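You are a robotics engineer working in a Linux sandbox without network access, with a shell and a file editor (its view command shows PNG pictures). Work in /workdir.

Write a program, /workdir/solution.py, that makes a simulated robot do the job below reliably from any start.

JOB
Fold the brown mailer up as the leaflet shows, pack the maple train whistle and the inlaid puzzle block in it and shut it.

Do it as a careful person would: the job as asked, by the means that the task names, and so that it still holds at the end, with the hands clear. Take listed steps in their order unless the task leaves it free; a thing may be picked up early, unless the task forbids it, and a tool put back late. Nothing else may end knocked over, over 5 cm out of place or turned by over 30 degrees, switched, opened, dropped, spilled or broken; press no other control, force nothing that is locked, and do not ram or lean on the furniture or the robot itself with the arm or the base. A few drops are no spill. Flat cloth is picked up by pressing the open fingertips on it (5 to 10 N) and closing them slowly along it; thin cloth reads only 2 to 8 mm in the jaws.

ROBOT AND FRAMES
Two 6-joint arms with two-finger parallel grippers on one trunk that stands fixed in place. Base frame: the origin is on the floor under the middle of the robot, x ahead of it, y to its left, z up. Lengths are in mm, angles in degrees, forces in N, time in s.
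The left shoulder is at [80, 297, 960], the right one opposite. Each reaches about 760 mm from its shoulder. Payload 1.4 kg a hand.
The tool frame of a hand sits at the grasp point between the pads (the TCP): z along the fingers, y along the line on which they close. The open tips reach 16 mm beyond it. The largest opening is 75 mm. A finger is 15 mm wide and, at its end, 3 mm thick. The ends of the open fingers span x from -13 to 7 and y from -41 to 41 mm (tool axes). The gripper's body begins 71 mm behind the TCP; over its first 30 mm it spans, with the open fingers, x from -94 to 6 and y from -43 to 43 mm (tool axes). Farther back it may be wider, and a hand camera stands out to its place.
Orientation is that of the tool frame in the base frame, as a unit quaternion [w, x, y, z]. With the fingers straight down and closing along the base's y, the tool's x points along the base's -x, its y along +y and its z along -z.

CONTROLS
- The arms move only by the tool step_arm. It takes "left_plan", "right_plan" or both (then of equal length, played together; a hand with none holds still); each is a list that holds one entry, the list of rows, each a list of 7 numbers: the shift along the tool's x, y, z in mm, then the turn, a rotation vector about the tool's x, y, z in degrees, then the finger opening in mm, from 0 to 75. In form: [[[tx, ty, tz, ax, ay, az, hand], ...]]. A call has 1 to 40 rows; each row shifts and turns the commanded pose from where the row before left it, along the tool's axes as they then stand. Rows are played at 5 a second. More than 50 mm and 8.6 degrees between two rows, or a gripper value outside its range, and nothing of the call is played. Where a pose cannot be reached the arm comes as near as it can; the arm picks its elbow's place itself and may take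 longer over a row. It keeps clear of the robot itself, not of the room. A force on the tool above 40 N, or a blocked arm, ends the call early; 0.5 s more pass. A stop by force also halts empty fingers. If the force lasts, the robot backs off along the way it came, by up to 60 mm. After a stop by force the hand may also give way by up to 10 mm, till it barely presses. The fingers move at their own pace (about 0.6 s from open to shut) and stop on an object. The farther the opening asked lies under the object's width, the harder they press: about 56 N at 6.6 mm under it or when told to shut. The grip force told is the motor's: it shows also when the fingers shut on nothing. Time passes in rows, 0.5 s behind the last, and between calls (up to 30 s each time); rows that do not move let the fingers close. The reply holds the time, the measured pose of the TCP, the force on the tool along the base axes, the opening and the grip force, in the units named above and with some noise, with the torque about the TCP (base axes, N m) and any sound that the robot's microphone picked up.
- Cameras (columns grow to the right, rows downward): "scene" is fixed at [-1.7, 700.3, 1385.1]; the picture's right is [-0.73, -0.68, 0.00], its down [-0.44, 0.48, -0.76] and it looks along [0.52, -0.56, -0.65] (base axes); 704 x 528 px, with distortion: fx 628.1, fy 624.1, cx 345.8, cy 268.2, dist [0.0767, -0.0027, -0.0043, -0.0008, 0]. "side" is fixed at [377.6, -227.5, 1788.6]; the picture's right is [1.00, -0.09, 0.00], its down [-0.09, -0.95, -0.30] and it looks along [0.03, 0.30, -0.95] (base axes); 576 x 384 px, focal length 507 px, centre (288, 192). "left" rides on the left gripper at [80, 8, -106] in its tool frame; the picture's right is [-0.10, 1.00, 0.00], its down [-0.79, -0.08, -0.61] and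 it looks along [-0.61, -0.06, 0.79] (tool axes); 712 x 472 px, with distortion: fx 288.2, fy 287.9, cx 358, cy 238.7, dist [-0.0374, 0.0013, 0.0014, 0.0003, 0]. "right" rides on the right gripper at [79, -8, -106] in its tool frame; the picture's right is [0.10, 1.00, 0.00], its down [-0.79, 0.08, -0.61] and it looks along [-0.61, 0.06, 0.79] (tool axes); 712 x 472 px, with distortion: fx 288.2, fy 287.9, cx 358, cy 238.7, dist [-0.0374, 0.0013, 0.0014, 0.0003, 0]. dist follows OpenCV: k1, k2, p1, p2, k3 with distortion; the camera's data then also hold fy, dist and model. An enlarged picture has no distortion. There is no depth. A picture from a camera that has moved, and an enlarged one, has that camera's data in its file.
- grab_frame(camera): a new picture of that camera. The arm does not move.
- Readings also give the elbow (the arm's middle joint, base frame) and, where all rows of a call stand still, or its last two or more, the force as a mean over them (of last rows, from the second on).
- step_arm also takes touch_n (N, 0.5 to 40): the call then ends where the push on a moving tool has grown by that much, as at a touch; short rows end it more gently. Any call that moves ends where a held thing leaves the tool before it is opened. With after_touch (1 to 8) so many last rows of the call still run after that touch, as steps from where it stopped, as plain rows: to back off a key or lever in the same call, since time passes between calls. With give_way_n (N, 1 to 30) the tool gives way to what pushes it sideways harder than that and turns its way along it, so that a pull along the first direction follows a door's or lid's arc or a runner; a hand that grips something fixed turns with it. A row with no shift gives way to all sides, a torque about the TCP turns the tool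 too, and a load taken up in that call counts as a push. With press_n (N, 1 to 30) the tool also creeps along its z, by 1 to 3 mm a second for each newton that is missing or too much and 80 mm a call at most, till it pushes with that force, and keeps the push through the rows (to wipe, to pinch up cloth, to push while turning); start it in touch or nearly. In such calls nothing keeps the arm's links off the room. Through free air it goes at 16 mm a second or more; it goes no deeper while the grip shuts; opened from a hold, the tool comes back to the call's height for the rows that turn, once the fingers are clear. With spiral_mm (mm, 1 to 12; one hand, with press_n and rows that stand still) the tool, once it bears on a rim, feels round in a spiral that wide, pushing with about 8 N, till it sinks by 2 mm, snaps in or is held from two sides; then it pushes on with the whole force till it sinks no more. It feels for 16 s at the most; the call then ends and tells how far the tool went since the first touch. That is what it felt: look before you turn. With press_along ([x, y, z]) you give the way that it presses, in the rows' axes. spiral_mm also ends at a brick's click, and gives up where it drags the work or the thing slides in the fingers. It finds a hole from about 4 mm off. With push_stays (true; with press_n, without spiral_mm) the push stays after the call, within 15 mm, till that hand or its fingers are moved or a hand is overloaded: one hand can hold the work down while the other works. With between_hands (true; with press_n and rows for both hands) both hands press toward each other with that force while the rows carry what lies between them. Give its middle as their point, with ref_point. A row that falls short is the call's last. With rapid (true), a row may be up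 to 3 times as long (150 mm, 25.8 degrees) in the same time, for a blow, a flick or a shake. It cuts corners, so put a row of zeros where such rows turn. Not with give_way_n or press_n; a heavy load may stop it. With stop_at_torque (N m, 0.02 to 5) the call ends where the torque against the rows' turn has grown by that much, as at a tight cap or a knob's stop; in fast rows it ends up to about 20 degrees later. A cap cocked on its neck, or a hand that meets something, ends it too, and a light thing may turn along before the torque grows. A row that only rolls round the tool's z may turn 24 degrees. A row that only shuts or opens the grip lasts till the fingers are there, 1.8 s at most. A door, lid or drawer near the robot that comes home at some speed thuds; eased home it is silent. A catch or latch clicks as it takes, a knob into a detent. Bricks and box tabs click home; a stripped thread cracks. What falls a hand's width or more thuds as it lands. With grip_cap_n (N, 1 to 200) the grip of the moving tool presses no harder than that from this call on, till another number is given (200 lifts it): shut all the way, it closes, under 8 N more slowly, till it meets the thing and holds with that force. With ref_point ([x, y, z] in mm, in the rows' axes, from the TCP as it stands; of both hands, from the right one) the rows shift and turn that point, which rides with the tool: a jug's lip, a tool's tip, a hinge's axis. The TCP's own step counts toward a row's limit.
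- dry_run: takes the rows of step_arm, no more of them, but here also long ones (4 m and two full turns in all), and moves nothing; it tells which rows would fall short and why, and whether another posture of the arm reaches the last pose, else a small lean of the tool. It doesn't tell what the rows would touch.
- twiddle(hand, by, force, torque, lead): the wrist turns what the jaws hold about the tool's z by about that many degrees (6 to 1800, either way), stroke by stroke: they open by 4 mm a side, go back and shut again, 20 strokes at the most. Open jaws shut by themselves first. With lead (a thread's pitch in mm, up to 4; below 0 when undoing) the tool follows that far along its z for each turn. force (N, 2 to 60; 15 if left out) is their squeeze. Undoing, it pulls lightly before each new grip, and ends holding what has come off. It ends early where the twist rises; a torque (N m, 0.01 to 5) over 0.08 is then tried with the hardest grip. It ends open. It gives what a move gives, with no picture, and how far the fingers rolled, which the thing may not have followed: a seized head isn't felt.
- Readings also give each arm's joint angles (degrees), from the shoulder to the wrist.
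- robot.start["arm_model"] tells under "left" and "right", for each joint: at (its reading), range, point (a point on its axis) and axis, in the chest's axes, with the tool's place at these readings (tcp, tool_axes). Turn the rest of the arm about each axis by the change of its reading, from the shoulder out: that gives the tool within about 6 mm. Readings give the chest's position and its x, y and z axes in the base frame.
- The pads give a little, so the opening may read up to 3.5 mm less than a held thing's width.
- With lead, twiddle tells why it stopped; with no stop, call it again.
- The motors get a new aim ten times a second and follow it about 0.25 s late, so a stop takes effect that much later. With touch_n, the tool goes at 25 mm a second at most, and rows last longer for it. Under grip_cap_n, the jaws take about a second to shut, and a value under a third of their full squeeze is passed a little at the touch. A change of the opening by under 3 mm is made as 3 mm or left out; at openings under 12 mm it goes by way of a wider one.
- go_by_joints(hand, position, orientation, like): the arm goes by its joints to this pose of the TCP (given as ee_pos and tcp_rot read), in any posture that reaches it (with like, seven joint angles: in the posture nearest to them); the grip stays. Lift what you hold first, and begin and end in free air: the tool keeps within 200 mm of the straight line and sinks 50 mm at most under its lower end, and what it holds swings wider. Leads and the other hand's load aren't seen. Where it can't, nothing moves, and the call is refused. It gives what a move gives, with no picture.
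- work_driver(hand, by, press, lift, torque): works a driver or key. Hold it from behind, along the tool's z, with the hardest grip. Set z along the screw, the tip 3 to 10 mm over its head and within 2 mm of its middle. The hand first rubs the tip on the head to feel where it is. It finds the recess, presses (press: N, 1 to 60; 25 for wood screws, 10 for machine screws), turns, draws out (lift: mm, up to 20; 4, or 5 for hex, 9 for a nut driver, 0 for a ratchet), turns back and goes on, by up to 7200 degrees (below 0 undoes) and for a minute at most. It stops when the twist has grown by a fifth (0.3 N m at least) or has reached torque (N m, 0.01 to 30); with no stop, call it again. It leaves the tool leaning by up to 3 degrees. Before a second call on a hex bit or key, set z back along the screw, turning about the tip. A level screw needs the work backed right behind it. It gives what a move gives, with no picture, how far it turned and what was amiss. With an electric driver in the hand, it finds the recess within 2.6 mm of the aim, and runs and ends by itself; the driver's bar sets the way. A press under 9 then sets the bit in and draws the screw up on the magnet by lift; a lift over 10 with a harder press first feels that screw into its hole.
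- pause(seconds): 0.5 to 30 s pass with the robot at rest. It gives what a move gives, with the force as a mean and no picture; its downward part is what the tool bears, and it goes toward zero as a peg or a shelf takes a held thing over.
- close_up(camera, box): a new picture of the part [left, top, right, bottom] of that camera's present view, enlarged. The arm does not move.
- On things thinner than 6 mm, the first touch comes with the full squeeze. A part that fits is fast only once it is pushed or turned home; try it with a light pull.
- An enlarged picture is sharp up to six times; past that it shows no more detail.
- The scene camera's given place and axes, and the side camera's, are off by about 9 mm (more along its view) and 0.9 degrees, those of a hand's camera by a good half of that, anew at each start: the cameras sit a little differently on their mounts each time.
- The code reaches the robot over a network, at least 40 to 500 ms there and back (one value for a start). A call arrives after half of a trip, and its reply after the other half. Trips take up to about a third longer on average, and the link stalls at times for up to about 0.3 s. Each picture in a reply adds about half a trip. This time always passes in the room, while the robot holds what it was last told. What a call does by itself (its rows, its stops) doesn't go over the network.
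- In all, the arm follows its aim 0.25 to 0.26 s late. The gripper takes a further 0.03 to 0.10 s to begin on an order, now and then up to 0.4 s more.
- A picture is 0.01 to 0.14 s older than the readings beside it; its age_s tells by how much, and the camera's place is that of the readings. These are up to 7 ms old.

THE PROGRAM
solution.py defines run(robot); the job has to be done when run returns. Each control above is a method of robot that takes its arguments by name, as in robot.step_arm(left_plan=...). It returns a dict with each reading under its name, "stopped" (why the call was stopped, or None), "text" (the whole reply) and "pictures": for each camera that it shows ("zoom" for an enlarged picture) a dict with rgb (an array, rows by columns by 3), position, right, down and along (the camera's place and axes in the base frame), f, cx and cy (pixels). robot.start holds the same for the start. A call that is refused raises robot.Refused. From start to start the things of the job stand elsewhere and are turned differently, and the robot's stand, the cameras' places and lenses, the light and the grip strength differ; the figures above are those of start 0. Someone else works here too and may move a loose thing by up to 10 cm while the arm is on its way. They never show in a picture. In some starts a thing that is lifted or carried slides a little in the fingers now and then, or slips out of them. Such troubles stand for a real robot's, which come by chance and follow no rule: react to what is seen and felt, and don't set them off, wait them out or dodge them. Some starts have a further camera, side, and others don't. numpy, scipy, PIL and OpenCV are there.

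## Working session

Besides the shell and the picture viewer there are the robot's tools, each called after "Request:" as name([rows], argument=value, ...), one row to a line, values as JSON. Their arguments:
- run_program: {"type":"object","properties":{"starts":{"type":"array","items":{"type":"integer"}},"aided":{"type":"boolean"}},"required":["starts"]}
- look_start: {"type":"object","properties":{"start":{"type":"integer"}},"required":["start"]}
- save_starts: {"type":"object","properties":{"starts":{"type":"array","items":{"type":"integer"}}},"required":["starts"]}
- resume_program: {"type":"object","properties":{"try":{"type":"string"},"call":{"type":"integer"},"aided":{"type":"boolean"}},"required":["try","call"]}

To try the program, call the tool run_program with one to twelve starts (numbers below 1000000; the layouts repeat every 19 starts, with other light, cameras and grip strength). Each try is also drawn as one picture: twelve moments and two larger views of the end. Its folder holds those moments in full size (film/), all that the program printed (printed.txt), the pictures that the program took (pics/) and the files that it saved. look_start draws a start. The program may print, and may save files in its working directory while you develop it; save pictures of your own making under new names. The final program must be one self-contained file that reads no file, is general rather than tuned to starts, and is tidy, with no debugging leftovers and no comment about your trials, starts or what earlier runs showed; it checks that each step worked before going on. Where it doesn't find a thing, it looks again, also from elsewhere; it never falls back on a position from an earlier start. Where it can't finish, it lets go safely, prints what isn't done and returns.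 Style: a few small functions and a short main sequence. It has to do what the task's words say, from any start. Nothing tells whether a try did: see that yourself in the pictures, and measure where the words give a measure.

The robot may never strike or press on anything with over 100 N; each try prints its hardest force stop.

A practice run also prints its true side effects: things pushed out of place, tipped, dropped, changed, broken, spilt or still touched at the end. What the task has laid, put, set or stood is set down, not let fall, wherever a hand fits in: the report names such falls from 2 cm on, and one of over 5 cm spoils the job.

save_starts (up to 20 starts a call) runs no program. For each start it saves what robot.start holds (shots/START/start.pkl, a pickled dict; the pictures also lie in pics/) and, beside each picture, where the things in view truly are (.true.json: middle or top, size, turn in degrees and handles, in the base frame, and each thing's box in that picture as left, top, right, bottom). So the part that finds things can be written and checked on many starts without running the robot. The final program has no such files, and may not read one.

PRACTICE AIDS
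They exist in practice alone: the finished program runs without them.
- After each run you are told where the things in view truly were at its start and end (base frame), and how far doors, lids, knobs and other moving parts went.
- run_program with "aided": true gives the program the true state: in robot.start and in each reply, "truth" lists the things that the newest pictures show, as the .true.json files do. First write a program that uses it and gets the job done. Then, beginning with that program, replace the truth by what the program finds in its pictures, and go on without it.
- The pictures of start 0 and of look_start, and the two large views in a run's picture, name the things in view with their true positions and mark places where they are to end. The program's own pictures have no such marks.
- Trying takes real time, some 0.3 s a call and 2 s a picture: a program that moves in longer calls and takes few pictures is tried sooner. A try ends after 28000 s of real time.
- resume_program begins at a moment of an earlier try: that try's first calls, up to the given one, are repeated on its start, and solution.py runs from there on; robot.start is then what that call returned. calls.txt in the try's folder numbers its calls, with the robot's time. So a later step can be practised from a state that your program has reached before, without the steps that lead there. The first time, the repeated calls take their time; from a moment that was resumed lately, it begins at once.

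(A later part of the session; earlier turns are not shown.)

```bash
cd /workdir; cat src/f_moves.py src/g_walls.py
```

```text
# ---------------------------------------------------------------- getting about without knocking anything

PARKED = vec(-45, -15, 110, 70, 90, 0)
PLATFORM_FRONT, PLATFORM_TOP = 162.0, 872.0
TRAY_HALF = vec(80, 100, 22)
# Balls (x, y, z, radius) that fill a finger, measured from its pad, and the gripper's body.
FINGER_BALLS = np.array([
    (6, 1, 14, 2), (-2, 1, 14, 2), (5, 2, 3, 3), (-12, 2, 3, 3), (4, 3, -10, 4), (-23, 3, -10, 4), (2, 6, -24, 6),
    (-35, 6, -24, 6), (-16, 6, -24, 6), (-1, 10, -40, 9), (-25, 10, -40, 9), (-50, 10, -40, 9), (-4, 14, -59, 12),
    (-30, 14, -59, 12), (-56, 14, -59, 12), (-82, 14, -60, 12)], float)
BODY_BALLS = np.array(
    [(x, y, -81, 13) for x in (-83, -57, -31, -5) for y in (-32, 0, 32)] + [(-44, 0, z, 33) for z in (-110, -145, -180)]
    + [(x, 0, -123, 12) for x in (5, 30, 55)] + [(87, 0, -118, 22)], float)


def touch(point, rotation, opening=0, finger=0, push=(0, 0, 0)):
    """The waypoint that has a fingertip (finger 1 or -1 along the tool's y) or the spot between them at a point."""
    tip = FINGERTIP + np.multiply.outer(finger * (opening / 2 + 1), Y)
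    return Way(pose(np.asarray(point, float) - dot(rotation, tip[..., None, :]), rotation), opening, tuple(push))


def arm_balls(arm, joints, opening):
    """Centres and radii of balls that fill the fingers, the gripper's body and the forearm."""
    finger = FINGER_BALLS + (0, opening / 2, 0, 0)
    gripper = np.vstack([finger, finger * (1, -1, 1, 1), BODY_BALLS])
    points, axes, _ = linkage(arm.side, joints)
    (_, _, elbow, bend, wrist, _), yaw_axis = np.moveaxis(points, -2, 0), axes[..., 4, :]
    links = np.stack([*np.linspace(elbow, bend, 6), (bend + wrist) / 2, wrist + 40 * arm.side * yaw_axis], -2)
    return np.concatenate([apply(arm.tool_at(joints), gripper[:, :3]), links], -2), np.r_[gripper[:, 3], [42] * 8]


def ease(arm, way):
    """How far inside their limits the joints are at a waypoint (degrees), or the gripper off the platform (mm)."""
    body = apply(way.tool, [(8, 0, 16), (100, 0, -120), (-44, 0, -190)] +
                 [(x, y, -80) for x in (-94, 6) for y in (-64, 64)])
    room = np.maximum(body[..., 0] - PLATFORM_FRONT, body[..., 2] - PLATFORM_TOP).min(-1)
    return np.minimum(joint_margin(arm.joints_for(way.tool)), room)


def easiest(arm, choices, enough=12):
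    """Of some lists of waypoints, the first that the arm can take with ease, or else the easiest."""
    return max(choices, key=lambda ways: min(enough, *(ease(arm, way) for way in ways)))


class Room:
    """What one arm has to keep clear of: the mailer, the table and the tray, the leaflet, the other arm."""

    def __init__(self, rig, arm, place=None, angles=(), touching=()):
        other = rig.arms[-arm.side]
        self.arm, self.far_end, self.tray, self.touching = arm, rig.far_end, inverse(rig.tray), touching
        self.other, self.other_radii = arm_balls(other, other.goal, max(other.opening, other.width))
        poses = panel_poses(rig.belief.place if place is None else place, {**rig.belief.angles, **dict(angles)})
        self.panels = {name: inverse(panel) for name, panel in poses.items() if name not in touching}

    def gaps(self, joints, opening):
        """For each of the arm's balls, how far it is from the nearest thing."""
        centres, radii = arm_balls(self.arm, joints, opening)
        x, height = centres[..., 0], centres[..., 2] - TABLE
        gaps = {"table": height, "leaflet": self.far_end + 0.3 * height - x,
                "platform": np.maximum(x - PLATFORM_FRONT, centres[..., 2] - PLATFORM_TOP),
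                "tray": np.linalg.norm(np.maximum(abs(apply(self.tray, centres)) - TRAY_HALF, 0), axis=-1),
                "arm": (cdist(centres.reshape(-1, 3), self.other) - self.other_radii).min(1).reshape(x.shape)}
        for name, back in self.panels.items():
            local = apply(back, centres)
            gaps[name] = np.hypot(np.maximum(outside_by(name, local), 0), local[..., 2] - BOARD / 2) - BOARD / 2
        if "table" in self.touching:
            gaps["table"] = height + 99 * (radii < 5)
        self.last = {name: (gap - radii - np.minimum(radii, 12) * 0.6).min(-1) for name, gap in gaps.items()}
        return np.min(list(gaps.values()), 0) - radii, radii

    def gap(self, joints, opening):
        return self.gaps(joints, opening)[0].min(-1)

    def spare(self, way):
        """Room to spare at a waypoint beyond what is wise to keep, which is least at the fingertips."""
        gaps, radii = self.gaps(np.clip(self.arm.joints_for(way.tool), JOINT_LOW, JOINT_HIGH), way.opening)
        return np.minimum((gaps - 0.6 * np.minimum(radii, 12)).min(-1), ease(self.arm, way) - 5)


@dataclass
class Stage:
    """A moment of a motion: a stack of waypoints that would do, given in the mailer's frame."""
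    options: Way
    angles: dict                  # the creases that have changed by then
    touching: tuple = ()
    costs: np.ndarray = 0
    families: np.ndarray = 0      # from stage to stage, a plan keeps to one family
    place: np.ndarray = None


@dataclass
class Plan:
    arm: Arm
    ways: list
    picks: list
    spares: list
    cost: float


def plan(rig, arm, stages, limit=np.inf):
    """Pick a waypoint from each stage, so that the hand has room to spare all along and turns little.

    The plan ends early at a stage that would take its cost over the limit."""
    spares, origins, totals, before = [], [], 0, None
    for stage in stages:
        place = rig.belief.place if stage.place is None else stage.place
        spare = Room(rig, arm, place, stage.angles, stage.touching).spare(stage.options.within(place))
        rotations = stage.options.tool[:, :3, :3].reshape(-1, 9)
        arrivals = np.zeros((len(spare), 1))
        if before:
            arrivals = totals + 6 * (3 - rotations @ before[0].T) + 1e6 * np.not_equal.outer(stage.families, before[1])
        sums = arrivals.min(1) + np.exp(np.minimum(-spare / 3, 10)) + stage.costs
        if before and sums.min() > limit:
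            break
        totals, before = sums, (rotations, stage.families)
        spares.append(spare)
        origins.append(arrivals.argmin(1))
    picks = [totals.argmin()]
    for origin in origins[:0:-1]:
        picks.insert(0, origin[picks[0]])
    ways = [replace(stage.options, tool=stage.options.tool[pick]) for stage, pick in zip(stages, picks)]
    return Plan(arm, ways, picks, [spare[pick] for spare, pick in zip(spares, picks)], totals.min())


def grid(*ranges):
    """All combinations of some values, as one flat array for each range."""
    return [values.ravel() for values in np.meshgrid(*ranges, indexing="ij")]


def route(rig, arm, way, wanted=22):
    """Joint angles that lead to a waypoint by the shortest of some detours that keeps clear of everything."""
    room, opening = Room(rig, arm), max(arm.opening, way.opening)
    low, high = JOINT_LOW + 4, JOINT_HIGH - 4

    def stations(joints):
        tool = arm.tool_at(joints)
        away = unit((tool[:3, 3] - apply(rig.belief.place, (60, 0, 0))) * (1, 1, 0))
        return [joints] + [np.clip(arm.joints_for(pose(up * Z + aside) @ tool), low, high) for up in (50, 110, 190, 280)
                           for aside in (0, 70 * away, -60 * tool[:3, 2], -70 * X)]

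    nodes = stations(arm.goal) + stations(np.clip(arm.joints_for(way.tool), JOINT_LOW, JOINT_HIGH))
    first, last = 0, len(nodes) // 2
    ends = [(apply(arm.tool_at(nodes[end]), FINGERTIP), room.gap(nodes[end], opening)) for end in (first, last)]

    @cache
    def lack(a, b):
        joints = np.linspace(nodes[a], nodes[b], 3 + int(abs(nodes[a] - nodes[b]).max() / 2.5))[1:-1]
        tips = apply(arm.tool_at(joints), FINGERTIP)
        needed = np.min([gap - 2 + 0.15 * np.linalg.norm(tips - end, axis=1) for end, gap in ends], 0)
        return (np.minimum(needed, wanted) - room.gap(joints, opening)).max()

    def length(path):
        return sum(np.linalg.norm((nodes[a] - nodes[b]) * (3, 3, 2, 1.5, 1, 0.5)) for a, b in zip(path, path[1:]))

    paths = sorted(((first, a, b, last) for a in range(last) for b in range(last, len(nodes))), key=length)
    for allowed in (0, 6, 14, 30):
        for start, a, b, end in paths:
            if lack(start, a) <= allowed and lack(b, end) <= allowed and lack(a, b) <= allowed:
                return [nodes[a], nodes[b], nodes[end]]
    raise Unfinished(f"the {arm.name} hand finds no free way")


def travel(rig, arm, way):
    """Take a hand through free air to a waypoint, easing in and out of each leg."""
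    ways, before, arm.trim = [], arm.goal, DROOP
    for joints in route(rig, arm, way):
        if abs(joints - before).max() > 0.01:
            tools = arm.tool_at(np.linspace(before, joints, 6))
            count = 4 + sum(steps_between(start, end, 7, 1.1) for start, end in zip(tools, tools[1:])) // 4
            shares = (1 - np.cos(np.linspace(0, np.pi, count + 1)[1:])) / 2
            ways += [Way(tool, way.opening) for tool in arm.tool_at(before + np.outer(shares, joints - before))]
        before = joints
    rig.move({arm: ways or [way]}, pace=45, rest=2)
    rig.st("come", arm)


def park(rig, arm):
    if abs(arm.goal - PARKED).max() > 3:
        travel(rig, arm, Way(arm.tool_at(PARKED), arm.opening))


# ---------------------------------------------------------------- looking

HAND_CAMERA, GAZE = vec(80, 0, -106), unit(vec(-0.25, 0, 1))


def viewpoint(target, distance, rotation):
    return Way(pose(target - rotation @ (HAND_CAMERA + distance * GAZE), rotation), 75)


def calibrate(rig, arm):
    """Learn an arm's errors from pictures of the flat blank, taken in varied postures."""
    target = apply(rig.belief.place, (20, 50 * arm.side, 0))
    bearing = np.degrees(np.arctan2(*(target - shoulder(arm.side))[1::-1]))
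    for swerve, pitch, roll, distance in ((0, 85, 0, 300), (-40, 70, -75, 240), (50, 60, -50, 230),
                                          (0, 60, 0, 220), (-50, 60, 50, 230), (40, 70, 75, 240)):
        ways = [viewpoint(target, distance + farther, aim(bearing + swerve * share, pitch, roll))
                for share in (1, 0.6, 0.3, 0) for farther in (0, 40, 80)]
        ways = [way for way in ways if ease(arm, way) > 3]
        if ways:
            travel(rig, arm, ways[0])
            rig.look(arm.name)
# ---------------------------------------------------------------- lifting flat panels, moving the blank, raising walls

OUTWARD = {"front": -1, "back": 1}
EAR_LENGTH = 55.3


def ear_of(wall, side):
    return f"{HAND[side]} {wall} ear"


def springs_back_to(angle):
    """Where a crease comes to rest after it has been folded this far."""
    return 0.57 * angle - 6.6


def pry_plan(rig, arm, name, along, width):
    """With one fingertip in a flat panel's crease and one at its edge, the hand leans over and takes the edge along."""
    panel = PANELS[name]
    crease = panel_pose(panel.parent, rig.belief.angles) @ pose(panel.hinge * (1, 1, 0) + along * X,
                                                                axes_from(Z, np.cross(panel.axis, Z)))
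    flat = [other for other in PANELS if panel_pose(other, rig.belief.angles)[2, 2] > 0.94]
    heading, pitch = grid((90, -90), range(45, 130, 5))

    def stage(lean, height, opening, push=0):
        rotation = turn(Y, lean) @ aim(heading, pitch)
        ways = touch((10, 0, height), rotation, opening, np.sign(rotation[:, 0, 1]), (0, 0, -push)).within(crease)
        return Stage(ways, {}, ("table", name, *flat), ((pitch - 90) / 40) ** 2, np.arange(len(pitch)))

    span = width + 10
    return plan(rig, arm, [stage(-3.5, 15, 75), stage(-3.5, 3, 75, 12), stage(-3.5, 3, span, 12), stage(-1.5, 3, span, 12),
                           stage(12, 3, width, 12), stage(52, 3, width - 3, 12), stage(52, 15, 75), stage(20, 60, 75)])


def pry(rig, found):
    arm = found.arm
    hover, down, closed, levelled, begun, leaning, loose, clear = (way.within(rig.belief.place) for way in found.ways)
    travel(rig, arm, hover)
    rig.settle(arm)
    rig.move({arm: [replace(down, push=(0, 0, 0)), down]}, pace=6, rest=2)
    shutting = [closed] * 2 + [closed.toward(levelled, share) for share in np.linspace(0, 1, 10)]
    rig.move({arm: [replace(way, opening=0) for way in shutting]}, grip_cap_n=6)
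    rig.st("caught", arm)
    leans = [levelled.toward(begun, 0.4), levelled.toward(begun, 0.7), begun, leaning]
    rig.move({arm: [replace(way, opening=0) for way in leans]}, pace=12)
    rig.st("leant", arm)
    rig.move({arm: [replace(leaning, opening=75, push=(0, 0, -3)), loose, clear]}, grip_cap_n=200)


def ear_stages(rig, wall, side, folds, places=None):
    """Stages that pinch an ear's corner and then carry its wall through some angles, the ear bending as suits the arm."""
    ear, angles = ear_of(wall, side), rig.belief.angles
    slant, flip, bend = grid(range(30, 111, 10), (1, -1), range(-40, 81, 5))
    corner = np.column_stack([OUTWARD[wall] * (59 + np.interp(slant, (0, 45, 90), (48, 40, 27))),
                              side * (95 + np.interp(slant, (0, 45, 90), (20, 35, 47))), np.full(len(slant), BOARD / 2)])
    fingers = -between(OUTWARD[wall] * X, side * Y, slant)
    grasps, families = pose(corner, axes_from(fingers, flip[:, None] * np.cross(Z, fingers))), slant * flip
    now, first = panel_pose(ear, angles) @ grasps, panel_pose(ear, {wall: folds[0], ear: bend}) @ grasps
    around = pose(apply(now, -7 * Z) - apply(first, -7 * Z)) @ first
    lower_tip = apply(around, FINGERTIP)[:, 2] - 17 * abs(around[:, 2, 1])
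    around = pose(np.clip(7 - lower_tip, 0, 9)[:, None] * around[:, :3, 1] * np.sign(around[:, 2:3, 1])) @ around
    askew = 0.004 * ((bend - angles[ear]) ** 2 + (folds[0] - angles[wall]) ** 2)
    stages = [Stage(Way(pose(-35 * now[:, :3, 2]) @ around, 32), {}, (ear,), askew, families),
              Stage(Way(around, 32), {}, (ear,), askew, families)]
    for fold, place in zip(folds, places or [None] * len(folds)):
        least, most = np.interp(fold, (0, 90, 145), (-10, -25, -40)), np.interp(fold, (90, 120, 145), (80, 10, -10))
        stages.append(Stage(Way(panel_pose(ear, {wall: fold, ear: bend}) @ grasps, 0), {wall: fold}, (ear,),
                            1e3 * ((bend < least) | (bend > most)), families, place))
    return stages


def pinch(rig, arm, outside, around, held):
    """Bring the open fingers round a panel's edge and shut them on it; tells whether they hold it."""
    travel(rig, arm, outside)
    rig.settle(arm)
    rig.move({arm: [around]}, pace=8, rest=2)
    rig.st("around", arm)
    rig.move({arm: [around.toward(held, share) for share in (0.25, 0.5, 0.75, 1)]}, pace=8, rest=3, grip_cap_n=200)
    if arm.squeeze < 25:
        rig.st("weak", arm)
        rig.move({arm: [replace(held, opening=20)]}, rest=2, grip_cap_n=100)
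        rig.move({arm: [held]}, rest=3)
    rig.st("shut", arm)
    return arm.width > 0.8


def let_go(rig, arm, way):
    """Open the fingers on the way to a waypoint and draw them back from there."""
    way = replace(way, opening=32, push=(0, 0, 0))
    rig.move({arm: [replace(arm.way, opening=20, push=(0, 0, 0)), way]}, pace=15)
    back = easiest(arm, [[way.shifted(up * Z - (45 - up) * way.tool[:3, 2])] for up in (0, 20, 40)])
    rig.move({arm: back}, pace=15)
    rig.st("away", arm)


def wall_plans(rig, wall):
    """Ways to fold a wall farther by one of its ears, with the angles that they pass; the best first."""
    angles, found = rig.belief.angles, []
    for side in HAND:
        if angles[wall] + angles[ear_of(wall, side)] > 18:
            for head_start in (0, 15, 30) if angles[wall] > 12 else (0,):
                folds = np.r_[angles[wall] + head_start:138:14, 145]
                stages = ear_stages(rig, wall, side, folds)
                found += [(plan(rig, arm, stages, limit=25), folds) for arm in rig.arms.values()]
    found = [(each, folds[:len(each.ways) - 2]) for each, folds in found if len(each.ways) > 3]
    return sorted(found, key=lambda item: item[0].cost - item[1][-1])


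def fold_by_ear(rig, found, folds):
    arm, (outside, around, *ways) = found.arm, (way.within(rig.belief.place) for way in found.ways)
    if pinch(rig, arm, outside, around, ways[0]):
        for way in ways[1:]:
            rig.move({arm: [replace(way, push=(0, 0, -3))]}, pace=12, rest=0)
            rig.st("fold", arm)
        rig.call("pause", seconds=25)
        rest = springs_back_to(folds[-1])
        rig.move({arm: [replace(way, push=(0, 0, -1.5)) for way, fold in zip(ways, folds) if fold > rest + 22][::-1]}, pace=12)
        rig.st("back", arm)
        ways = [ways[abs(folds - rest - 8).argmin()]]
    let_go(rig, arm, ways[0])


def shift_plans(rig, side, wall, target):
    """Ways to drag the blank to a place, or part of the way, by a lifted ear of a flat wall; the best first."""
    places = [pose((x, y, TABLE), turn(Z, heading)) for x, y, heading in np.linspace(rig.belief["place"], target, 6)]
    stages = ear_stages(rig, wall, side, [rig.belief[wall]] * len(places), places)
    return sorted(((plan(rig, arm, stages, limit=25), places) for arm in rig.arms.values()),
                  key=lambda item: item[0].cost - 15 * len(item[0].ways))


def shift_by_ear(rig, found, places):
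    arm, (outside, around, *ways) = found.arm, map(Way.within, found.ways, places[:1] * 2 + places)
    if pinch(rig, arm, outside, around, ways[0]):
        rig.move({arm: ways}, pace=15)
        rig.st("dragged", arm)
    let_go(rig, arm, arm.way)


def lift_ear(rig, wall, worth):
    """Pry up the ear of a flat wall that would be worth most once it is up."""
    def merit(side):
        with rig.belief.supposing({ear_of(wall, side): 30}):
            return worth(side)

    choices = [(pry_plan(rig, arm, ear_of(wall, side), OUTWARD[wall] * 83, EAR_LENGTH), merit(side))
               for side in HAND for arm in rig.arms.values()]
    pry(rig, max(choices, key=lambda choice: choice[1] - choice[0].cost)[0])


def off_place(rig, target):
    off = abs(rig.belief["place"] - target)
    return max(off / (12, 15, 5))


def shift_flat(rig, wall, target):
    """One step toward having the blank at a place, while a wall of it is still flat."""
    def merit(item):
        return 15 * len(item[0].ways) - item[0].cost

    lifted = [side for side in HAND if rig.belief[ear_of(wall, side)] > 18]
    found = [item for side in lifted for item in shift_plans(rig, side, wall, target) if len(item[0].ways) > 4]
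    if found:
        shift_by_ear(rig, *max(found, key=merit))
    else:
        lift_ear(rig, wall, lambda side: merit(shift_plans(rig, side, wall, target)[0]) - 1e3 * (side in lifted))


def raise_wall(rig, wall, target):
    for _ in range(10):
        rig.observe()
        if rig.belief[wall] > 72:
            return
        if rig.belief[wall] < 12 and off_place(rig, target) > 1:
            shift_flat(rig, wall, target)
        elif found := wall_plans(rig, wall):
            log(found[0][0].arm.name, found[0][1], found[0][0].cost, np.round(found[0][0].spares))
            fold_by_ear(rig, *found[0])
        else:
            lift_ear(rig, wall, lambda side: max([folds[-1] - each.cost for each, folds in wall_plans(rig, wall)] + [0]))
        for arm in rig.arms.values():
            park(rig, arm)
    raise Unfinished(f"the {wall} wall does not stand")
```

```bash
cd /workdir; cat src/h_sides.py; cat dev/harness.py dev/plan.py dev/build.py dev/last.sh; cat solution.py
```

```text
# ---------------------------------------------------------------- ears and side walls

# Points on the edges of the shut fingers.
STYLUS = np.array([(x, y * np.interp(z, (-60, -13, 0, 16), (26, 7, 4.5, 2.3)), z) for z in range(16, -70, -4)
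                   for x in np.linspace(np.interp(z, (-52, -40, 16), (-90, -58, -4)), 8, 4) for y in (-1, 1)])


def grasps_at(x, y, fingers, flip):
    """Poses in the flat blank's frame with the board between the pads."""
    x, y, z = np.broadcast_arrays(x, y, np.full(len(flip), BOARD / 2))
    return pose(np.column_stack([x, y, z]), axes_from(fingers, flip[:, None] * np.cross(Z, fingers)))


def grip_plan(rig, arm, name, grasps, goals, costs=0):
    """Pinch a panel in one of some ways and take it through some sets of crease angles."""
    angles, families = rig.belief.angles, np.arange(len(grasps))
    around = panel_pose(name, angles) @ grasps
    return plan(rig, arm, [Stage(Way(around @ pose(-40 * Z), 32), {}, (name,), 0, families),
                           Stage(Way(around, 32), {}, (name,), costs, families),
                           *(Stage(Way(panel_pose(name, {**angles, **goal}) @ grasps, 0), goal, (name,), 0, families)
                             for goal in goals)])


def hold_plan(rig, arm):
    """Pinch the front wall from above, near the arm's own end and leaning away from the other."""
    lean, flip, along = grid(range(-10, 56, 5), (1, -1), (40, 50, 60))
    grasps = grasps_at(-105, arm.side * along, -between(-X, arm.side * Y, lean), flip)
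    body = apply(panel_pose("front", {"front": 90}) @ grasps, BODY_BALLS[:, :3])
    crowding = np.exp(-(arm.side * body[..., 1] - BODY_BALLS[:, 3]).min(1) / 25)
    return grip_plan(rig, arm, "front", grasps, [{"front": 87}], crowding)


def set_ear(rig, arm, wall, side):
    """Pinch a folded ear from above and bring it, and its wall, square."""
    ear = ear_of(wall, side)
    slant, flip = grid(range(0, 61, 5), (1, -1))
    grasps = grasps_at(OUTWARD[wall] * 99, side * 130, -between(OUTWARD[wall] * X, side * Y, slant), flip)
    found = grip_plan(rig, arm, ear, grasps, [{}, {wall: 92, ear: 90}, {wall: 86, ear: 90}])
    log("set", found.picks[0], np.round(found.spares), found.cost)
    outside, around, held, beyond, square = (way.within(rig.belief.place) for way in found.ways)
    if pinch(rig, arm, outside, around, held):
        rig.move({arm: [beyond]}, pace=6, rest=8)
        rig.st("beyond", arm)
        rig.move({arm: [square]}, pace=3)
    let_go(rig, arm, arm.way)


def hold(rig, arm):
    found = hold_plan(rig, arm)
    log("hold", found.picks, np.round(found.spares), found.cost)
    outside, around, held = (way.within(rig.belief.place) for way in found.ways)
    return pinch(rig, arm, outside, around, replace(held, push=(0, 0, -4)))


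def stylus_stage(name, angles, spot, outward, tilts, slants, back=0, push=1.5):
    """The shut fingers' tip on the underside of a panel, at a spot of the flat blank.

    The hand is tilted off the panel's face, and slanted from a direction along it toward the panel's far edge."""
    tilt, slant, roll = grid(tilts, slants, range(-180, 180, 15))
    far = np.cross(PANELS[name].axis, Z)
    fingers = -between(between(outward, -far, slant), -Z, tilt)
    rotation = axes_from(fingers, Z) @ turn(Z, roll)
    points = vec(*spot, 0) + (STYLUS - FINGERTIP) @ rotation.swapaxes(1, 2)
    proud = np.where(outside_by(name, points) < 0, points[..., 2], 0).max(1)
    ways = touch(vec(*spot, 0) - proud[:, None] * Z - back * fingers, rotation, push=push * Z)
    return Stage(ways.within(panel_pose(name, angles)), angles, (name,), (proud / 10) ** 2)


def ear_plan(rig, arm, wall, side):
    ear, angles = ear_of(wall, side), rig.belief.angles

    def stage(bend, **more):
        return stylus_stage(ear, {**angles, ear: bend}, (OUTWARD[wall] * 87, side * 133), OUTWARD[wall] * X,
                            (-30, -15, 0, 15, 30, 45), (-20, 0, 20, 35, 50), **more)

    start = angles[ear] - 18
    return plan(rig, arm, [stage(start, back=55, push=0), stage(start, push=0),
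                           *map(stage, np.linspace(start + 25, 152, 7)), stage(75, push=0), stage(70, back=55, push=0)])


def fold_ear(rig, arm, wall, side):
    found = ear_plan(rig, arm, wall, side)
    log("ear", wall, side, np.round(found.spares), found.cost)
    above, *ways, loose, clear = (way.within(rig.belief.place) for way in found.ways)
    travel(rig, arm, above)
    rig.settle(arm)
    rig.move({arm: ways[:5]}, pace=12)
    rig.st("half", arm)
    rig.move({arm: ways[5:]}, pace=12)
    rig.call("pause", seconds=20)
    rig.st("swept", arm)
    rig.move({arm: [*ways[-2:-4:-1], loose, clear]}, pace=15)
    rig.st("clear", arm)


def flap_of(side):
    return [f"{HAND[side]} {part}" for part in ("outer", "rim", "inner")]


def side_plan(rig, arm, side):
    """The shut fingers lift a side flap and bend it over; opening, they then roll it down round the ears."""
    pitch, along = grid(range(45, 91, 5), range(-35, 11, 5))

    def stage(y, z, lean, opening, folds, press=0):
        tips = np.column_stack([along, 0 * along + side * y, 0 * along + z])
        ways = touch(tips, turn(X, -side * lean) @ aim(0, pitch), opening, -side, (0, 0, -press))
        touching = ("table", "floor", *flap_of(side), ear_of("front", side), ear_of("back", side))
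        return Stage(ways, dict(zip(flap_of(side), folds)), touching, (along / 40) ** 2 + ((pitch - 90) / 80) ** 2)

    stages = [stage(y, z, 50, 0, (0, 0, 0)) for y, z in ((255, 30), (238, 13), (208, 13))]
    for rise in (25, 45, 65, 85):
        stages.append(stage(*(vec(98, 0) + 104 * vec(*cos_sin(rise))), np.interp(rise, (25, 85), (50, 28)), 0, (rise, 0, 0)))
    for dip in (-60, -35, -10, 15, 35, 52, 66):
        y, z = vec(92, 63) - np.interp(dip, (-10, 66), (42, 59)) * vec(*cos_sin(dip))
        lean = np.interp(dip, (0, 60), (25, 0))
        stages.append(stage(y, z, lean, (102 - y) / cos_sin(lean)[0], (90, 45 + dip / 2, 45 + dip / 2), 2 * (dip > -20)))
    return plan(rig, arm, [*stages, stage(94, 8, 0, 0, (90, 90, 90)), stage(80, 10, 0, 28, (90, 90, 90)),
                           stage(80, 85, 0, 28, (90, 90, 90))])
"""dev harness round the core: logging, truth, marks for resume"""
import sys,os,re,pickle,copy,builtins,glob,time
sys.path.insert(0,'/workdir/dev')
import core
from core import *
import model, geo
np.set_printoptions(precision=1,suppress=True,linewidth=190)
def log(*a):
    with open('log.txt','a') as f: builtins.print(*a,file=f)
core.log=log
def say(*a): log(*a); builtins.print(*a)
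TRUE={'front wall':'front','back wall':'back','lid':'lid','tuck flap':'tuck'}
SHORT={'front':'F','back':'B','lid':'lid','tuck':'tuck'}
for s,k in (('left','L'),('right','R')):
    for a,b_,c in (('outer wall','outer','O'),('wall top','rim','T'),('inner wall','inner','I'),('front ear','front ear','f'),('back ear','back ear','b'),('lid wing','wing','W')):
        TRUE[f'{s} {a}']=f'{s} {b_}'; SHORT[f'{s} {b_}']=k+c
class Dev(Rig):
    watch=0; touching=(); tray=pose((486,-243,TABLE),turn(Z,-85))
    def __init__(s,robot):
        super().__init__(robot); s.n=0; s.truth={}; s.marks={}; s.note(robot.start); s.t=0; s.keep=[]
    def note(s,r):
        for t in r.get('truth',[]) or []: s.truth[t['name'].replace('brown mailer ','')]=t
    def call(s,control,**k):
        s.n+=1
        if s.robot is None:
            for a in s.arms.values(): a.joints=a.goal; a.reading=linkage(a.side,a.goal)[2]; a.width=a.opening
            return {'stopped':None,'text':''}
        try: r=super().call(control,**k)
        except s.robot.Refused as e:
            log('REFUSED',s.n,e); s.n-=1; raise
        s.note(r); s.t=r.get('time',s.t)
        if control not in('grab_frame','close_up'):
            for l in r['text'].split('\n'):
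                if l.strip() and not re.match(r'(time|stops so far|left_|right_|chest|(left|right) joints allow)',l): log('   >>',s.n,l[:260])
        return r
    def look(s,camera):
        if s.robot is not None: return super().look(camera)
    def picture(s,camera):
        if s.robot is None: return
        p=super().picture(camera)
        os.makedirs('obs',exist_ok=True)
        data={k:v for k,v in p.data.items() if k!='rgb'}
        pickle.dump(dict(n=s.n,camera=camera,data=data,reading={a.side:a.reading for a in s.arms.values()},width={a.side:a.width for a in s.arms.values()},belief=copy.deepcopy(s.belief),truth=copy.deepcopy(s.truth)),open(f'obs/{s.n:03d}.pkl','wb'))
        return p
    def move(s,paths,*a,**k):
        worst=(99,); cur={arm:arm.way for arm in s.arms.values()}; low=(99,)
        for leg in range(max(map(len,paths.values()))):
            nxt={arm:(paths[arm][min(leg,len(paths[arm])-1)] if arm in paths else cur[arm]) for arm in cur}
            for arm in paths:
                q=arm.joints_for(nxt[arm].tool); low=min(low,(round(joint_margin(q)),leg,arm.name,q.round().tolist()))
            if np.linalg.norm(nxt[s.left].tool[:3,3]-nxt[s.right].tool[:3,3])<330 and (leg%2==0 or leg==max(map(len,paths.values()))-1):
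                worst=min(worst,(round(model.arm_gap(nxt[s.left].tool,nxt[s.left].opening,nxt[s.right].tool,nxt[s.right].opening)),leg))
            cur=nxt
        for arm in paths:
            g=min(model.body_gap(arm.name,w.tool) for w in paths[arm][::2]+paths[arm][-1:])
            if g<5: log('!! platform',s.n+1,arm.name,round(g))
        for arm in paths:
            if s.watch:
                g=s.gaps(arm,paths[arm][-1],s.watch); g={k:v for k,v in g.items() if k not in s.touching}
                if g: log('!! near',s.n+1,arm.name,g)
        if worst[0]<8: log('!! hands gap',s.n+1,worst)
        if low[0]<0: log('!! reach',s.n+1,low)
        return super().move(paths,*a,**k)
    def settle(s,*arms,**k):
        super().settle(*arms,**k)
        if s.robot is not None:
            for a in arms:
                with open('trim.txt','a') as f: builtins.print(a.side,*a.goal.round(2),*(a.command-a.joints).round(2),*a.heading.round(2),file=f)
    def fake(s,name,a):
        if s.robot is None: s.truth[{v:k for k,v in TRUE.items()}[name]]={'now':a}; s.belief.reset(name,a,.05)
    def true_angles(s): return {TRUE[k]:t['now'] for k,t in s.truth.items() if k in TRUE}
    def true_place(s):
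        m=s.truth['brown mailer']; return vec(*m['centre'][:2],wrapped(m['yaw']+90,180))
    def state(s):
        if 'brown mailer' not in s.truth: return ''
        a=s.true_angles(); m=s.truth['brown mailer']
        return ' '.join(f'{SHORT[k]}={a[k]:.0f}' for k in HINGES if abs(a.get(k,0))>0.6)+f" | {s.true_place()} z{m['centre'][2]:.0f} t{m.get('tilt')}"
    def tip(s,arm,finger=0): return apply(inverse(s.belief.place)@arm.tool,FINGERTIP+finger*(arm.width/2+1)*Y)
    def st(s,tag,*arms,finger=0):
        log(f'[{s.n}] {tag}',*[f'{a.name[0]}{s.tip(a,finger)} F{(s.belief.place[:3,:3].T@a.force).round().astype(int)} w{a.width:.0f}/{getattr(a,"squeeze",0):.0f}' for a in arms],s.state())
    def mark(s,name):
        s.marks[name]=pickle.dumps({k:v for k,v in s.__dict__.items() if k not in('robot','marks')})
        pickle.dump(s.marks,open('marks.pkl','wb')); say('MARK',name,s.n,f't={s.t:.0f}',s.state())
    def sync(s,doubt=0.05):
        "take the angles and the place's change from the truth"
        for k,v in s.true_angles().items(): s.belief.reset(k,v,doubt)
        s.belief.mean[s.belief.slots['place']]=s.true_place()+s.gauge
    def observe(s): s.sync(); log(f'[{s.n}] t={s.t:.0f} observe',s.state())
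    def set_gauge(s): s.gauge=s.belief['place']-s.true_place(); log('gauge',s.gauge)
    def gaps(s,arm,way=None,lim=8):
        M=arm.tool if way is None else way.tool
        return model.box_gaps(M,arm.width if way is None else way.opening,{SHORT[k]:v for k,v in s.belief.angles.items()},s.belief.place,arm.name,lim)
def resume(robot,run,name):
    marks=pickle.load(open(glob.glob(f'/workdir/runs/{run}*')[0]+'/marks.pkl','rb'))
    s=Dev.__new__(Dev); s.__dict__.update(pickle.loads(marks[name])); s.robot=robot; s.marks={name:marks[name]}; s.far_end=getattr(s,'far_end',710)
    for a in s.arms.values() if robot else ():
        before=a.reading; a.read(robot.start) if 'left_ee_pos' in robot.start else None
        if abs(before-a.reading).max()>1: say('RESUME MISMATCH',a.name,before[:3,3],a.reading[:3,3])
    return s
def begin(robot):
    rig=Dev(robot); rig.belief.reset('place',rig.true_place(),(1,1,.3))
    rig.far_end=apply(rig.belief.place,[(286,70,0),(286,-70,0)])[:,0].max()+10
    for arm in rig.arms.values(): park(rig,arm)
    for arm in (rig.left,rig.right):
        calibrate(rig,arm); park(rig,arm); log(arm.name,rig.belief[arm.name],rig.belief.doubt(arm.name))
    rig.set_gauge()
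    if 'side' in robot.start['pictures']: rig.picture('side')
    return rig
"""offline feasibility helpers"""
import sys; sys.path.insert(0,'/workdir/dev')
from harness import *
LAY=[(315,253,-24),(330,99,-13),(371,273,8),(468,237,37),(332,276,16),(389,175,-37),(397,57,-13),(264,111,3),(329,240,22),(409,166,8),(467,205,32),(356,51,-6),(367,205,-21),(299,222,-5),(303,160,7),(418,30,4),(325,108,4),(472,242,-39),(276,164,26)]
def PL(x,y,h): return pose((x,y,TABLE),turn(Z,h))
FLAT={k:0. for k in HINGES}
E0=np.zeros(15)
def margin(side,tool): return joint_margin(readings_for(side,tool,E0))
_c={}
def cloud(g):
    g=round(g)
    if g not in _c:
        P=model.gripper_parts(g); _c[g]=(np.vstack([P['f+'][::3],P['f-'][::3]]),np.vstack([P[k][::2] for k in model.BODY]))
    return _c[g]
def dist(name,M,pts):
    L=apply(inverse(M),pts); d2=outside_by(name,L); dz=abs(L[:,2]-1.5)-1.5
    return np.where((d2<0)&(dz<0),np.maximum(d2,dz),np.hypot(np.maximum(d2,0),np.maximum(dz,0))).min()
def gaps(tool,g,ang,touching=()):
    "tool in box frame"
    f,b=(apply(tool,c) for c in cloud(g)); al=np.vstack([f,b]); out={'table':al[:,2].min()}
    for k,M in panel_poses(np.eye(4),ang).items(): out[k]=dist(k,M,b if k in touching else al)
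    return out
def worst(d): k=min(d,key=d.get); return round(d[k]),SHORT.get(k,k)
def platform(tool):
    body=apply(tool,[(8,0,16),(100,0,-120),(-44,0,-190)]+[(x,y,-80) for x in(-94,6) for y in(-64,64)])
    return np.maximum(body[:,0]-160,body[:,2]-872).min()
def grasp(sx,side,r,d,phi,flip):
    c,s=cos_sin(phi)
    return pose((sx*(59+r),side*(95+d),1.5),axes_from(-vec(sx*c,side*s,0),flip*vec(sx*s,-side*c,0)))
class FakeRobot:
    start=pickle.load(open('/workdir/shots/9/start.pkl','rb'))
def blank_rig(place=(400,180,0),**angles):
    rig=Dev(FakeRobot); rig.robot=None; rig.far_end=2000; rig.belief.reset('place',place,.1); rig.gauge=np.zeros(3)
    rig.tray=pose((486,-243,TABLE),turn(Z,-85))
    for a in rig.arms.values():
        a.joints=PARKED.copy(); a.restart()
    for k,v in angles.items(): rig.belief.reset({v:k for k,v in SHORT.items()}[k],v,.1)
    return rig
def why(rig,arm,stages,p):
    out=[]
    for st,w in zip(stages,p.ways):
        pl=rig.belief.place if st.place is None else st.place; r=Room(rig,arm,pl,st.angles,st.touching); w=w.within(pl); s=r.spare(w)
        q=arm.joints_for(w.tool); m=np.minimum(q-JOINT_LOW,JOINT_HIGH-q); d={**r.last,f'j{m.argmin()+1}':m.min()-5,'plat':ease(arm,w)-4.99}; k=min(d,key=d.get)
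        out.append(f'{s:.0f}{SHORT.get(k,k)[:4]}')
    return ' '.join(out)
"""concatenate src/*.py into dev/core.py (and, with 'final', solution.py)"""
import glob,sys
def build():
    text='\n\n'.join(open(f).read() for f in sorted(glob.glob('/workdir/src/[a-z]_*.py')))
    open('/workdir/dev/core.py','w').write(text); return text
if __name__=='__main__':
    t=build()
    if 'final' in sys.argv: open('/workdir/solution.py','w').write(t)
    print(t.count('\n'),'lines')
d=$(ls -dt /workdir/runs/${2}* | head -1); echo $d; cut -c1-${1:-200} $d/log.txt
import sys; sys.path.insert(0,'/workdir/dev')
from plan import *
def run(robot):
    rig=resume(robot,'046','shut'); L,R=rig.left,rig.right
    side=1; W,H=L,R; P=rig.belief.place
    def way(lean,down,w=0,z=10): return touch((-4,side*94.5,z),turn(X,-side*lean)@aim(0,70),w,0,(0,0,-down)).within(P)
    for lean,down in ((0,8),(-4,10),(-8,12),(-12,14),(-16,16),(-20,16),(-24,16),(-10,10),(0,4)):
        rig.move({W:[way(lean,down)]},pace=6,rest=3); rig.st(f'{lean} {down} real {np.degrees((inverse(P)@W.tool)[1,2]):.1f}',W)
    rig.move({W:[way(0,0,28),way(0,0,28,85)]},pace=10); rig.st('out',W)
    rig.mark('side')
```

View /workdir/start0/pics/000_scene.png

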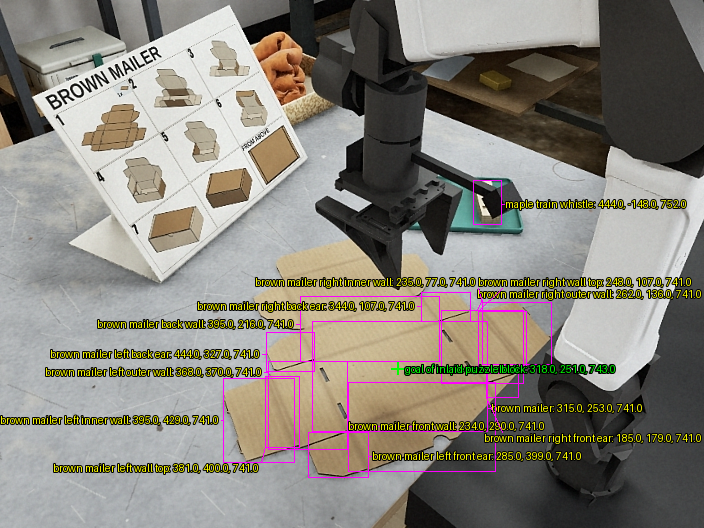

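```bash
cd /workdir; ls runs | tail -15; ls runs/050*; cat dev/t17.py dev/t18.py dev/t19.py dev/dry.py dev/mont.py; sh dev/last.sh 200 050; cat shots/9/*.true.json 2>/dev/null | head -c 100; ls shots/9 shots/9/pics
```

```text
036_start9
037_start9
038_start9
039_start9
040_start9
041_start9
042_start9
043_start9
044_start9
045_start9
046_start9
047_start9
048_start9
049_start9
050_start9
calls.txt
film
film.png
log.txt
marks.pkl
printed.txt
solution.py
from plan import *
def desc(p,st=None,rig=None): return f'{p.arm.name[0]} n{len(p.ways)} c{p.cost:.0f} '+(f'phi{st[0].families[p.picks[0]]} '+why(rig,p.arm,st,p) if st else '')
for i,pl in enumerate(LAY):
    out=[]
    for side in (1,-1):
        rig=blank_rig(pl); rig.tray=pose((0,-900,0)); ear=ear_of('back',side)
        pr=min((pry_plan(rig,a,ear,83,55.3) for a in rig.arms.values()),key=lambda p:p.cost)
        rig.belief.reset(ear,30,.1); tg=(min(400,pl[0]+5),max(170,pl[1]) if i in(0,2,3,4,8,10,13,17) else 170,18)
        p,places=shift_plans(rig,side,'back',tg)[0]
        out.append(f'{side:2d}: pry {pr.arm.name[0]} c{pr.cost:.0f} drag {desc(p)}')
    rig=blank_rig(tg,Lb=30); rig.tray=pose((0,-900,0)); w=wall_plans(rig,'back')
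    print(i,pl,*out,'| at',tg,[(desc(p),f[-1]) for p,f in w[:1]])
from plan import *
import core
def spy(f,*a):
    keep=core.plan; got=[]
    def p(rig,arm,st,**k): r=keep(rig,arm,st,**k); got.append((st,r)); return r
    core.plan=p; r=f(*a); core.plan=keep; st=got[-1][0]
    return r,f'c{r.cost:.0f} '+why(a[0],r.arm,st,r)
def put(rig,arm,way): arm.joints=arm.joints_for(way.within(rig.belief.place).tool); arm.restart(); arm.opening=arm.width=way.opening
def parkit(arm): arm.joints=PARKED.copy(); arm.restart()
if __name__=='__main__':
  for pl in [(422,194,16),(380,170,0),(380,170,18),(380,270,0),(380,270,18),(350,200,10)]:
    for side in (1,-1):
        rig=blank_rig(pl,F=82,B=77); W,H=rig.arms[side],rig.arms[-side]
        h,t=spy(hold_plan,rig,H); put(rig,H,h.ways[-1]); print(pl,side,'hold',t,h.ways[-1].tool[:3,2],end=' ')
        for wall in OUTWARD: print('|',wall,spy(ear_plan,rig,W,wall,side)[1],end=' ')
        print()
from t18 import *
for pl in [(422,190,14),(380,170,0),(380,170,18),(380,270,0),(380,270,18),(350,200,10),(380,170,-15)]:
    for side in (1,-1):
        rig=blank_rig(pl,F=90,B=75,Lf=90,Lb=90,Rf=90,Rb=90); W,H=rig.arms[side],rig.arms[-side]
        h,t=spy(hold_plan,rig,H); put(rig,H,h.ways[-1]); print(pl,side,'hold',t,end=' ')
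        r,t=spy(side_plan,rig,W,side); print('|',t,[(45+5*(p//10),-35+5*(p%10)) for p in map(int,r.picks[2::6])])
import sys,os; os.makedirs('/tmp/dry',exist_ok=True); os.chdir('/tmp/dry'); open('log.txt','w'); sys.path.insert(0,'/workdir')
import solution
try: solution.run(None)
finally: print(''.join(l[:200].rstrip()+'\n' for l in open('log.txt') if l.startswith('!!') or '-a' in sys.argv))
#!/usr/bin/env python3
"""mont.py [run] [-c cols] [-w width] [-n numbers,..] : montage of the pictures a run took"""
import sys,glob,cv2,numpy as np,argparse,os
ap=argparse.ArgumentParser(); ap.add_argument('run',nargs='?'); ap.add_argument('-c',type=int,default=3); ap.add_argument('-w',type=int,default=528); ap.add_argument('-r',default=None); ap.add_argument('-g',default='pics/*.png'); ap.add_argument('-o',default='m'); ap.add_argument('--gamma',type=float,default=1)
a=ap.parse_args()
run=sorted(glob.glob('/workdir/runs/*'),key=os.path.getmtime)[-1] if not a.run else glob.glob(f'/workdir/runs/{a.run}*')[0]
fs=[f for f in sorted(glob.glob(run+'/'+a.g)) if not os.path.basename(f).startswith('000_')]
if a.r: fs=eval('fs['+a.r+']') if ':' in a.r else [fs[int(i)] for i in a.r.split(',')]
H=a.w*3//4; ims=[]
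for f in fs:
    im=cv2.imread(f); k=min(a.w/im.shape[1],H/im.shape[0]); im=cv2.resize(im,None,fx=k,fy=k,interpolation=cv2.INTER_AREA)
    if a.gamma!=1: im=(255*(im/255.)**a.gamma).astype(np.uint8)
    c=np.zeros((H,a.w,3),np.uint8); c[:im.shape[0],:im.shape[1]]=im[:H,:a.w]; cv2.putText(c,os.path.basename(f)[:-4],(4,16),0,0.55,(0,0,255),2); ims.append(c)
while len(ims)%a.c: ims.append(np.zeros_like(ims[0]))
cv2.imwrite(f'/workdir/my/{a.o}.png',np.vstack([np.hstack(ims[i:i+a.c]) for i in range(0,len(ims),a.c)])); print(run,len(fs))
/workdir/runs/050_start9
[229] 0 8 real -0.4 l[-5.4 93.6 10. ] F[-4  0  9] w8/49 F=88 B=84 LO=90 LT=70 LI=110 Lf=90 Lb=90 RO=1 RT=1 RI=2 Rf=79 Rb=-1 | [420. 184.  14.] z742 t0
[230] -4 10 real 2.4 l[-6.5 92.3  9.7] F[-3  4 11] w9/51 F=88 B=84 LO=90 LT=71 LI=109 Lf=90 Lb=90 RO=1 RT=1 RI=2 Rf=79 Rb=-1 | [420. 184.  14.] z741 t0
[231] -8 12 real 4.4 l[-6.3 91.3  9.4] F[-5 10 14] w9/52 F=88 B=84 LO=90 LT=74 LI=107 Lf=90 Lb=90 RO=1 RT=1 RI=2 Rf=79 Rb=-1 | [421. 183.  14.] z741 t0
[232] -12 14 real 5.5 l[-2.2 85.5  8.9] F[-1 13 15] w11/53 F=89 B=84 LO=90 LT=76 LI=104 Lf=90 Lb=90 RT=1 RI=2 Rf=79 Rb=-1 | [426. 179.  13.] z741 t0
   >> 233 heard: click, click
[233] -16 16 real 9.2 l[-2.7 85.9  8.3] F[-4 15 18] w14/53 F=89 B=84 LO=90 LT=81 LI=100 Lf=90 Lb=90 RT=1 RI=2 Rf=79 Rb=-1 | [427. 178.  13.] z741 t0
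[234] -20 16 real 13.0 l[-2.4 87.3  7.5] F[-4 15 19] w18/53 F=89 B=84 LO=90 LT=82 LI=98 Lf=90 Lb=90 RT=1 RI=2 Rf=79 Rb=-1 | [427. 177.  13.] z741 t0
[235] -24 16 real 16.7 l[-2.7 88.1  7.3] F[-4 16 20] w22/53 F=89 B=84 LO=90 LT=84 LI=96 Lf=90 Lb=90 RT=1 RI=2 Rf=79 Rb=-1 | [427. 177.  13.] z741 t0
[236] -10 10 real 4.7 l[-2.6 84.4  8.2] F[2 7 7] w10/52 F=89 B=84 LO=90 LT=82 LI=98 Lf=90 Lb=90 RT=1 RI=2 Rf=79 Rb=-1 | [427. 177.  14.] z741 t0
[237] 0 4 real -0.1 l[-6.1 92.1  8.8] F[ 2 -2  1] w8/45 F=89 B=86 LO=90 LT=80 LI=100 Lf=90 Lb=90 RT=1 RI=2 Rf=79 Rb=-1 | [421. 183.  14.] z742 t0
[238] out l[-7.3 92.2 84.7] F[ 1 -2 -2] w27/0 F=89 B=88 lid=-1 LO=90 LT=79 LI=100 Lf=90 Lb=90 RT=1 RI=2 Rf=79 Rb=-1 | [421. 183.  14.] z742 t0
MARK side 238 t=781 F=89 B=88 lid=-1 LO=90 LT=79 LI=100 Lf=90 Lb=90 RT=1 RI=2 Rf=79 Rb=-1 | [421. 183.  14.] z742 t0
shots/9:
pics
start.pkl

shots/9/pics:
000_left.json
000_left.png
000_left.true.json
000_right.json
000_right.png
000_right.true.json
000_scene.json
000_scene.png
000_scene.true.json
000_side.json
000_side.png
000_side.true.json
```

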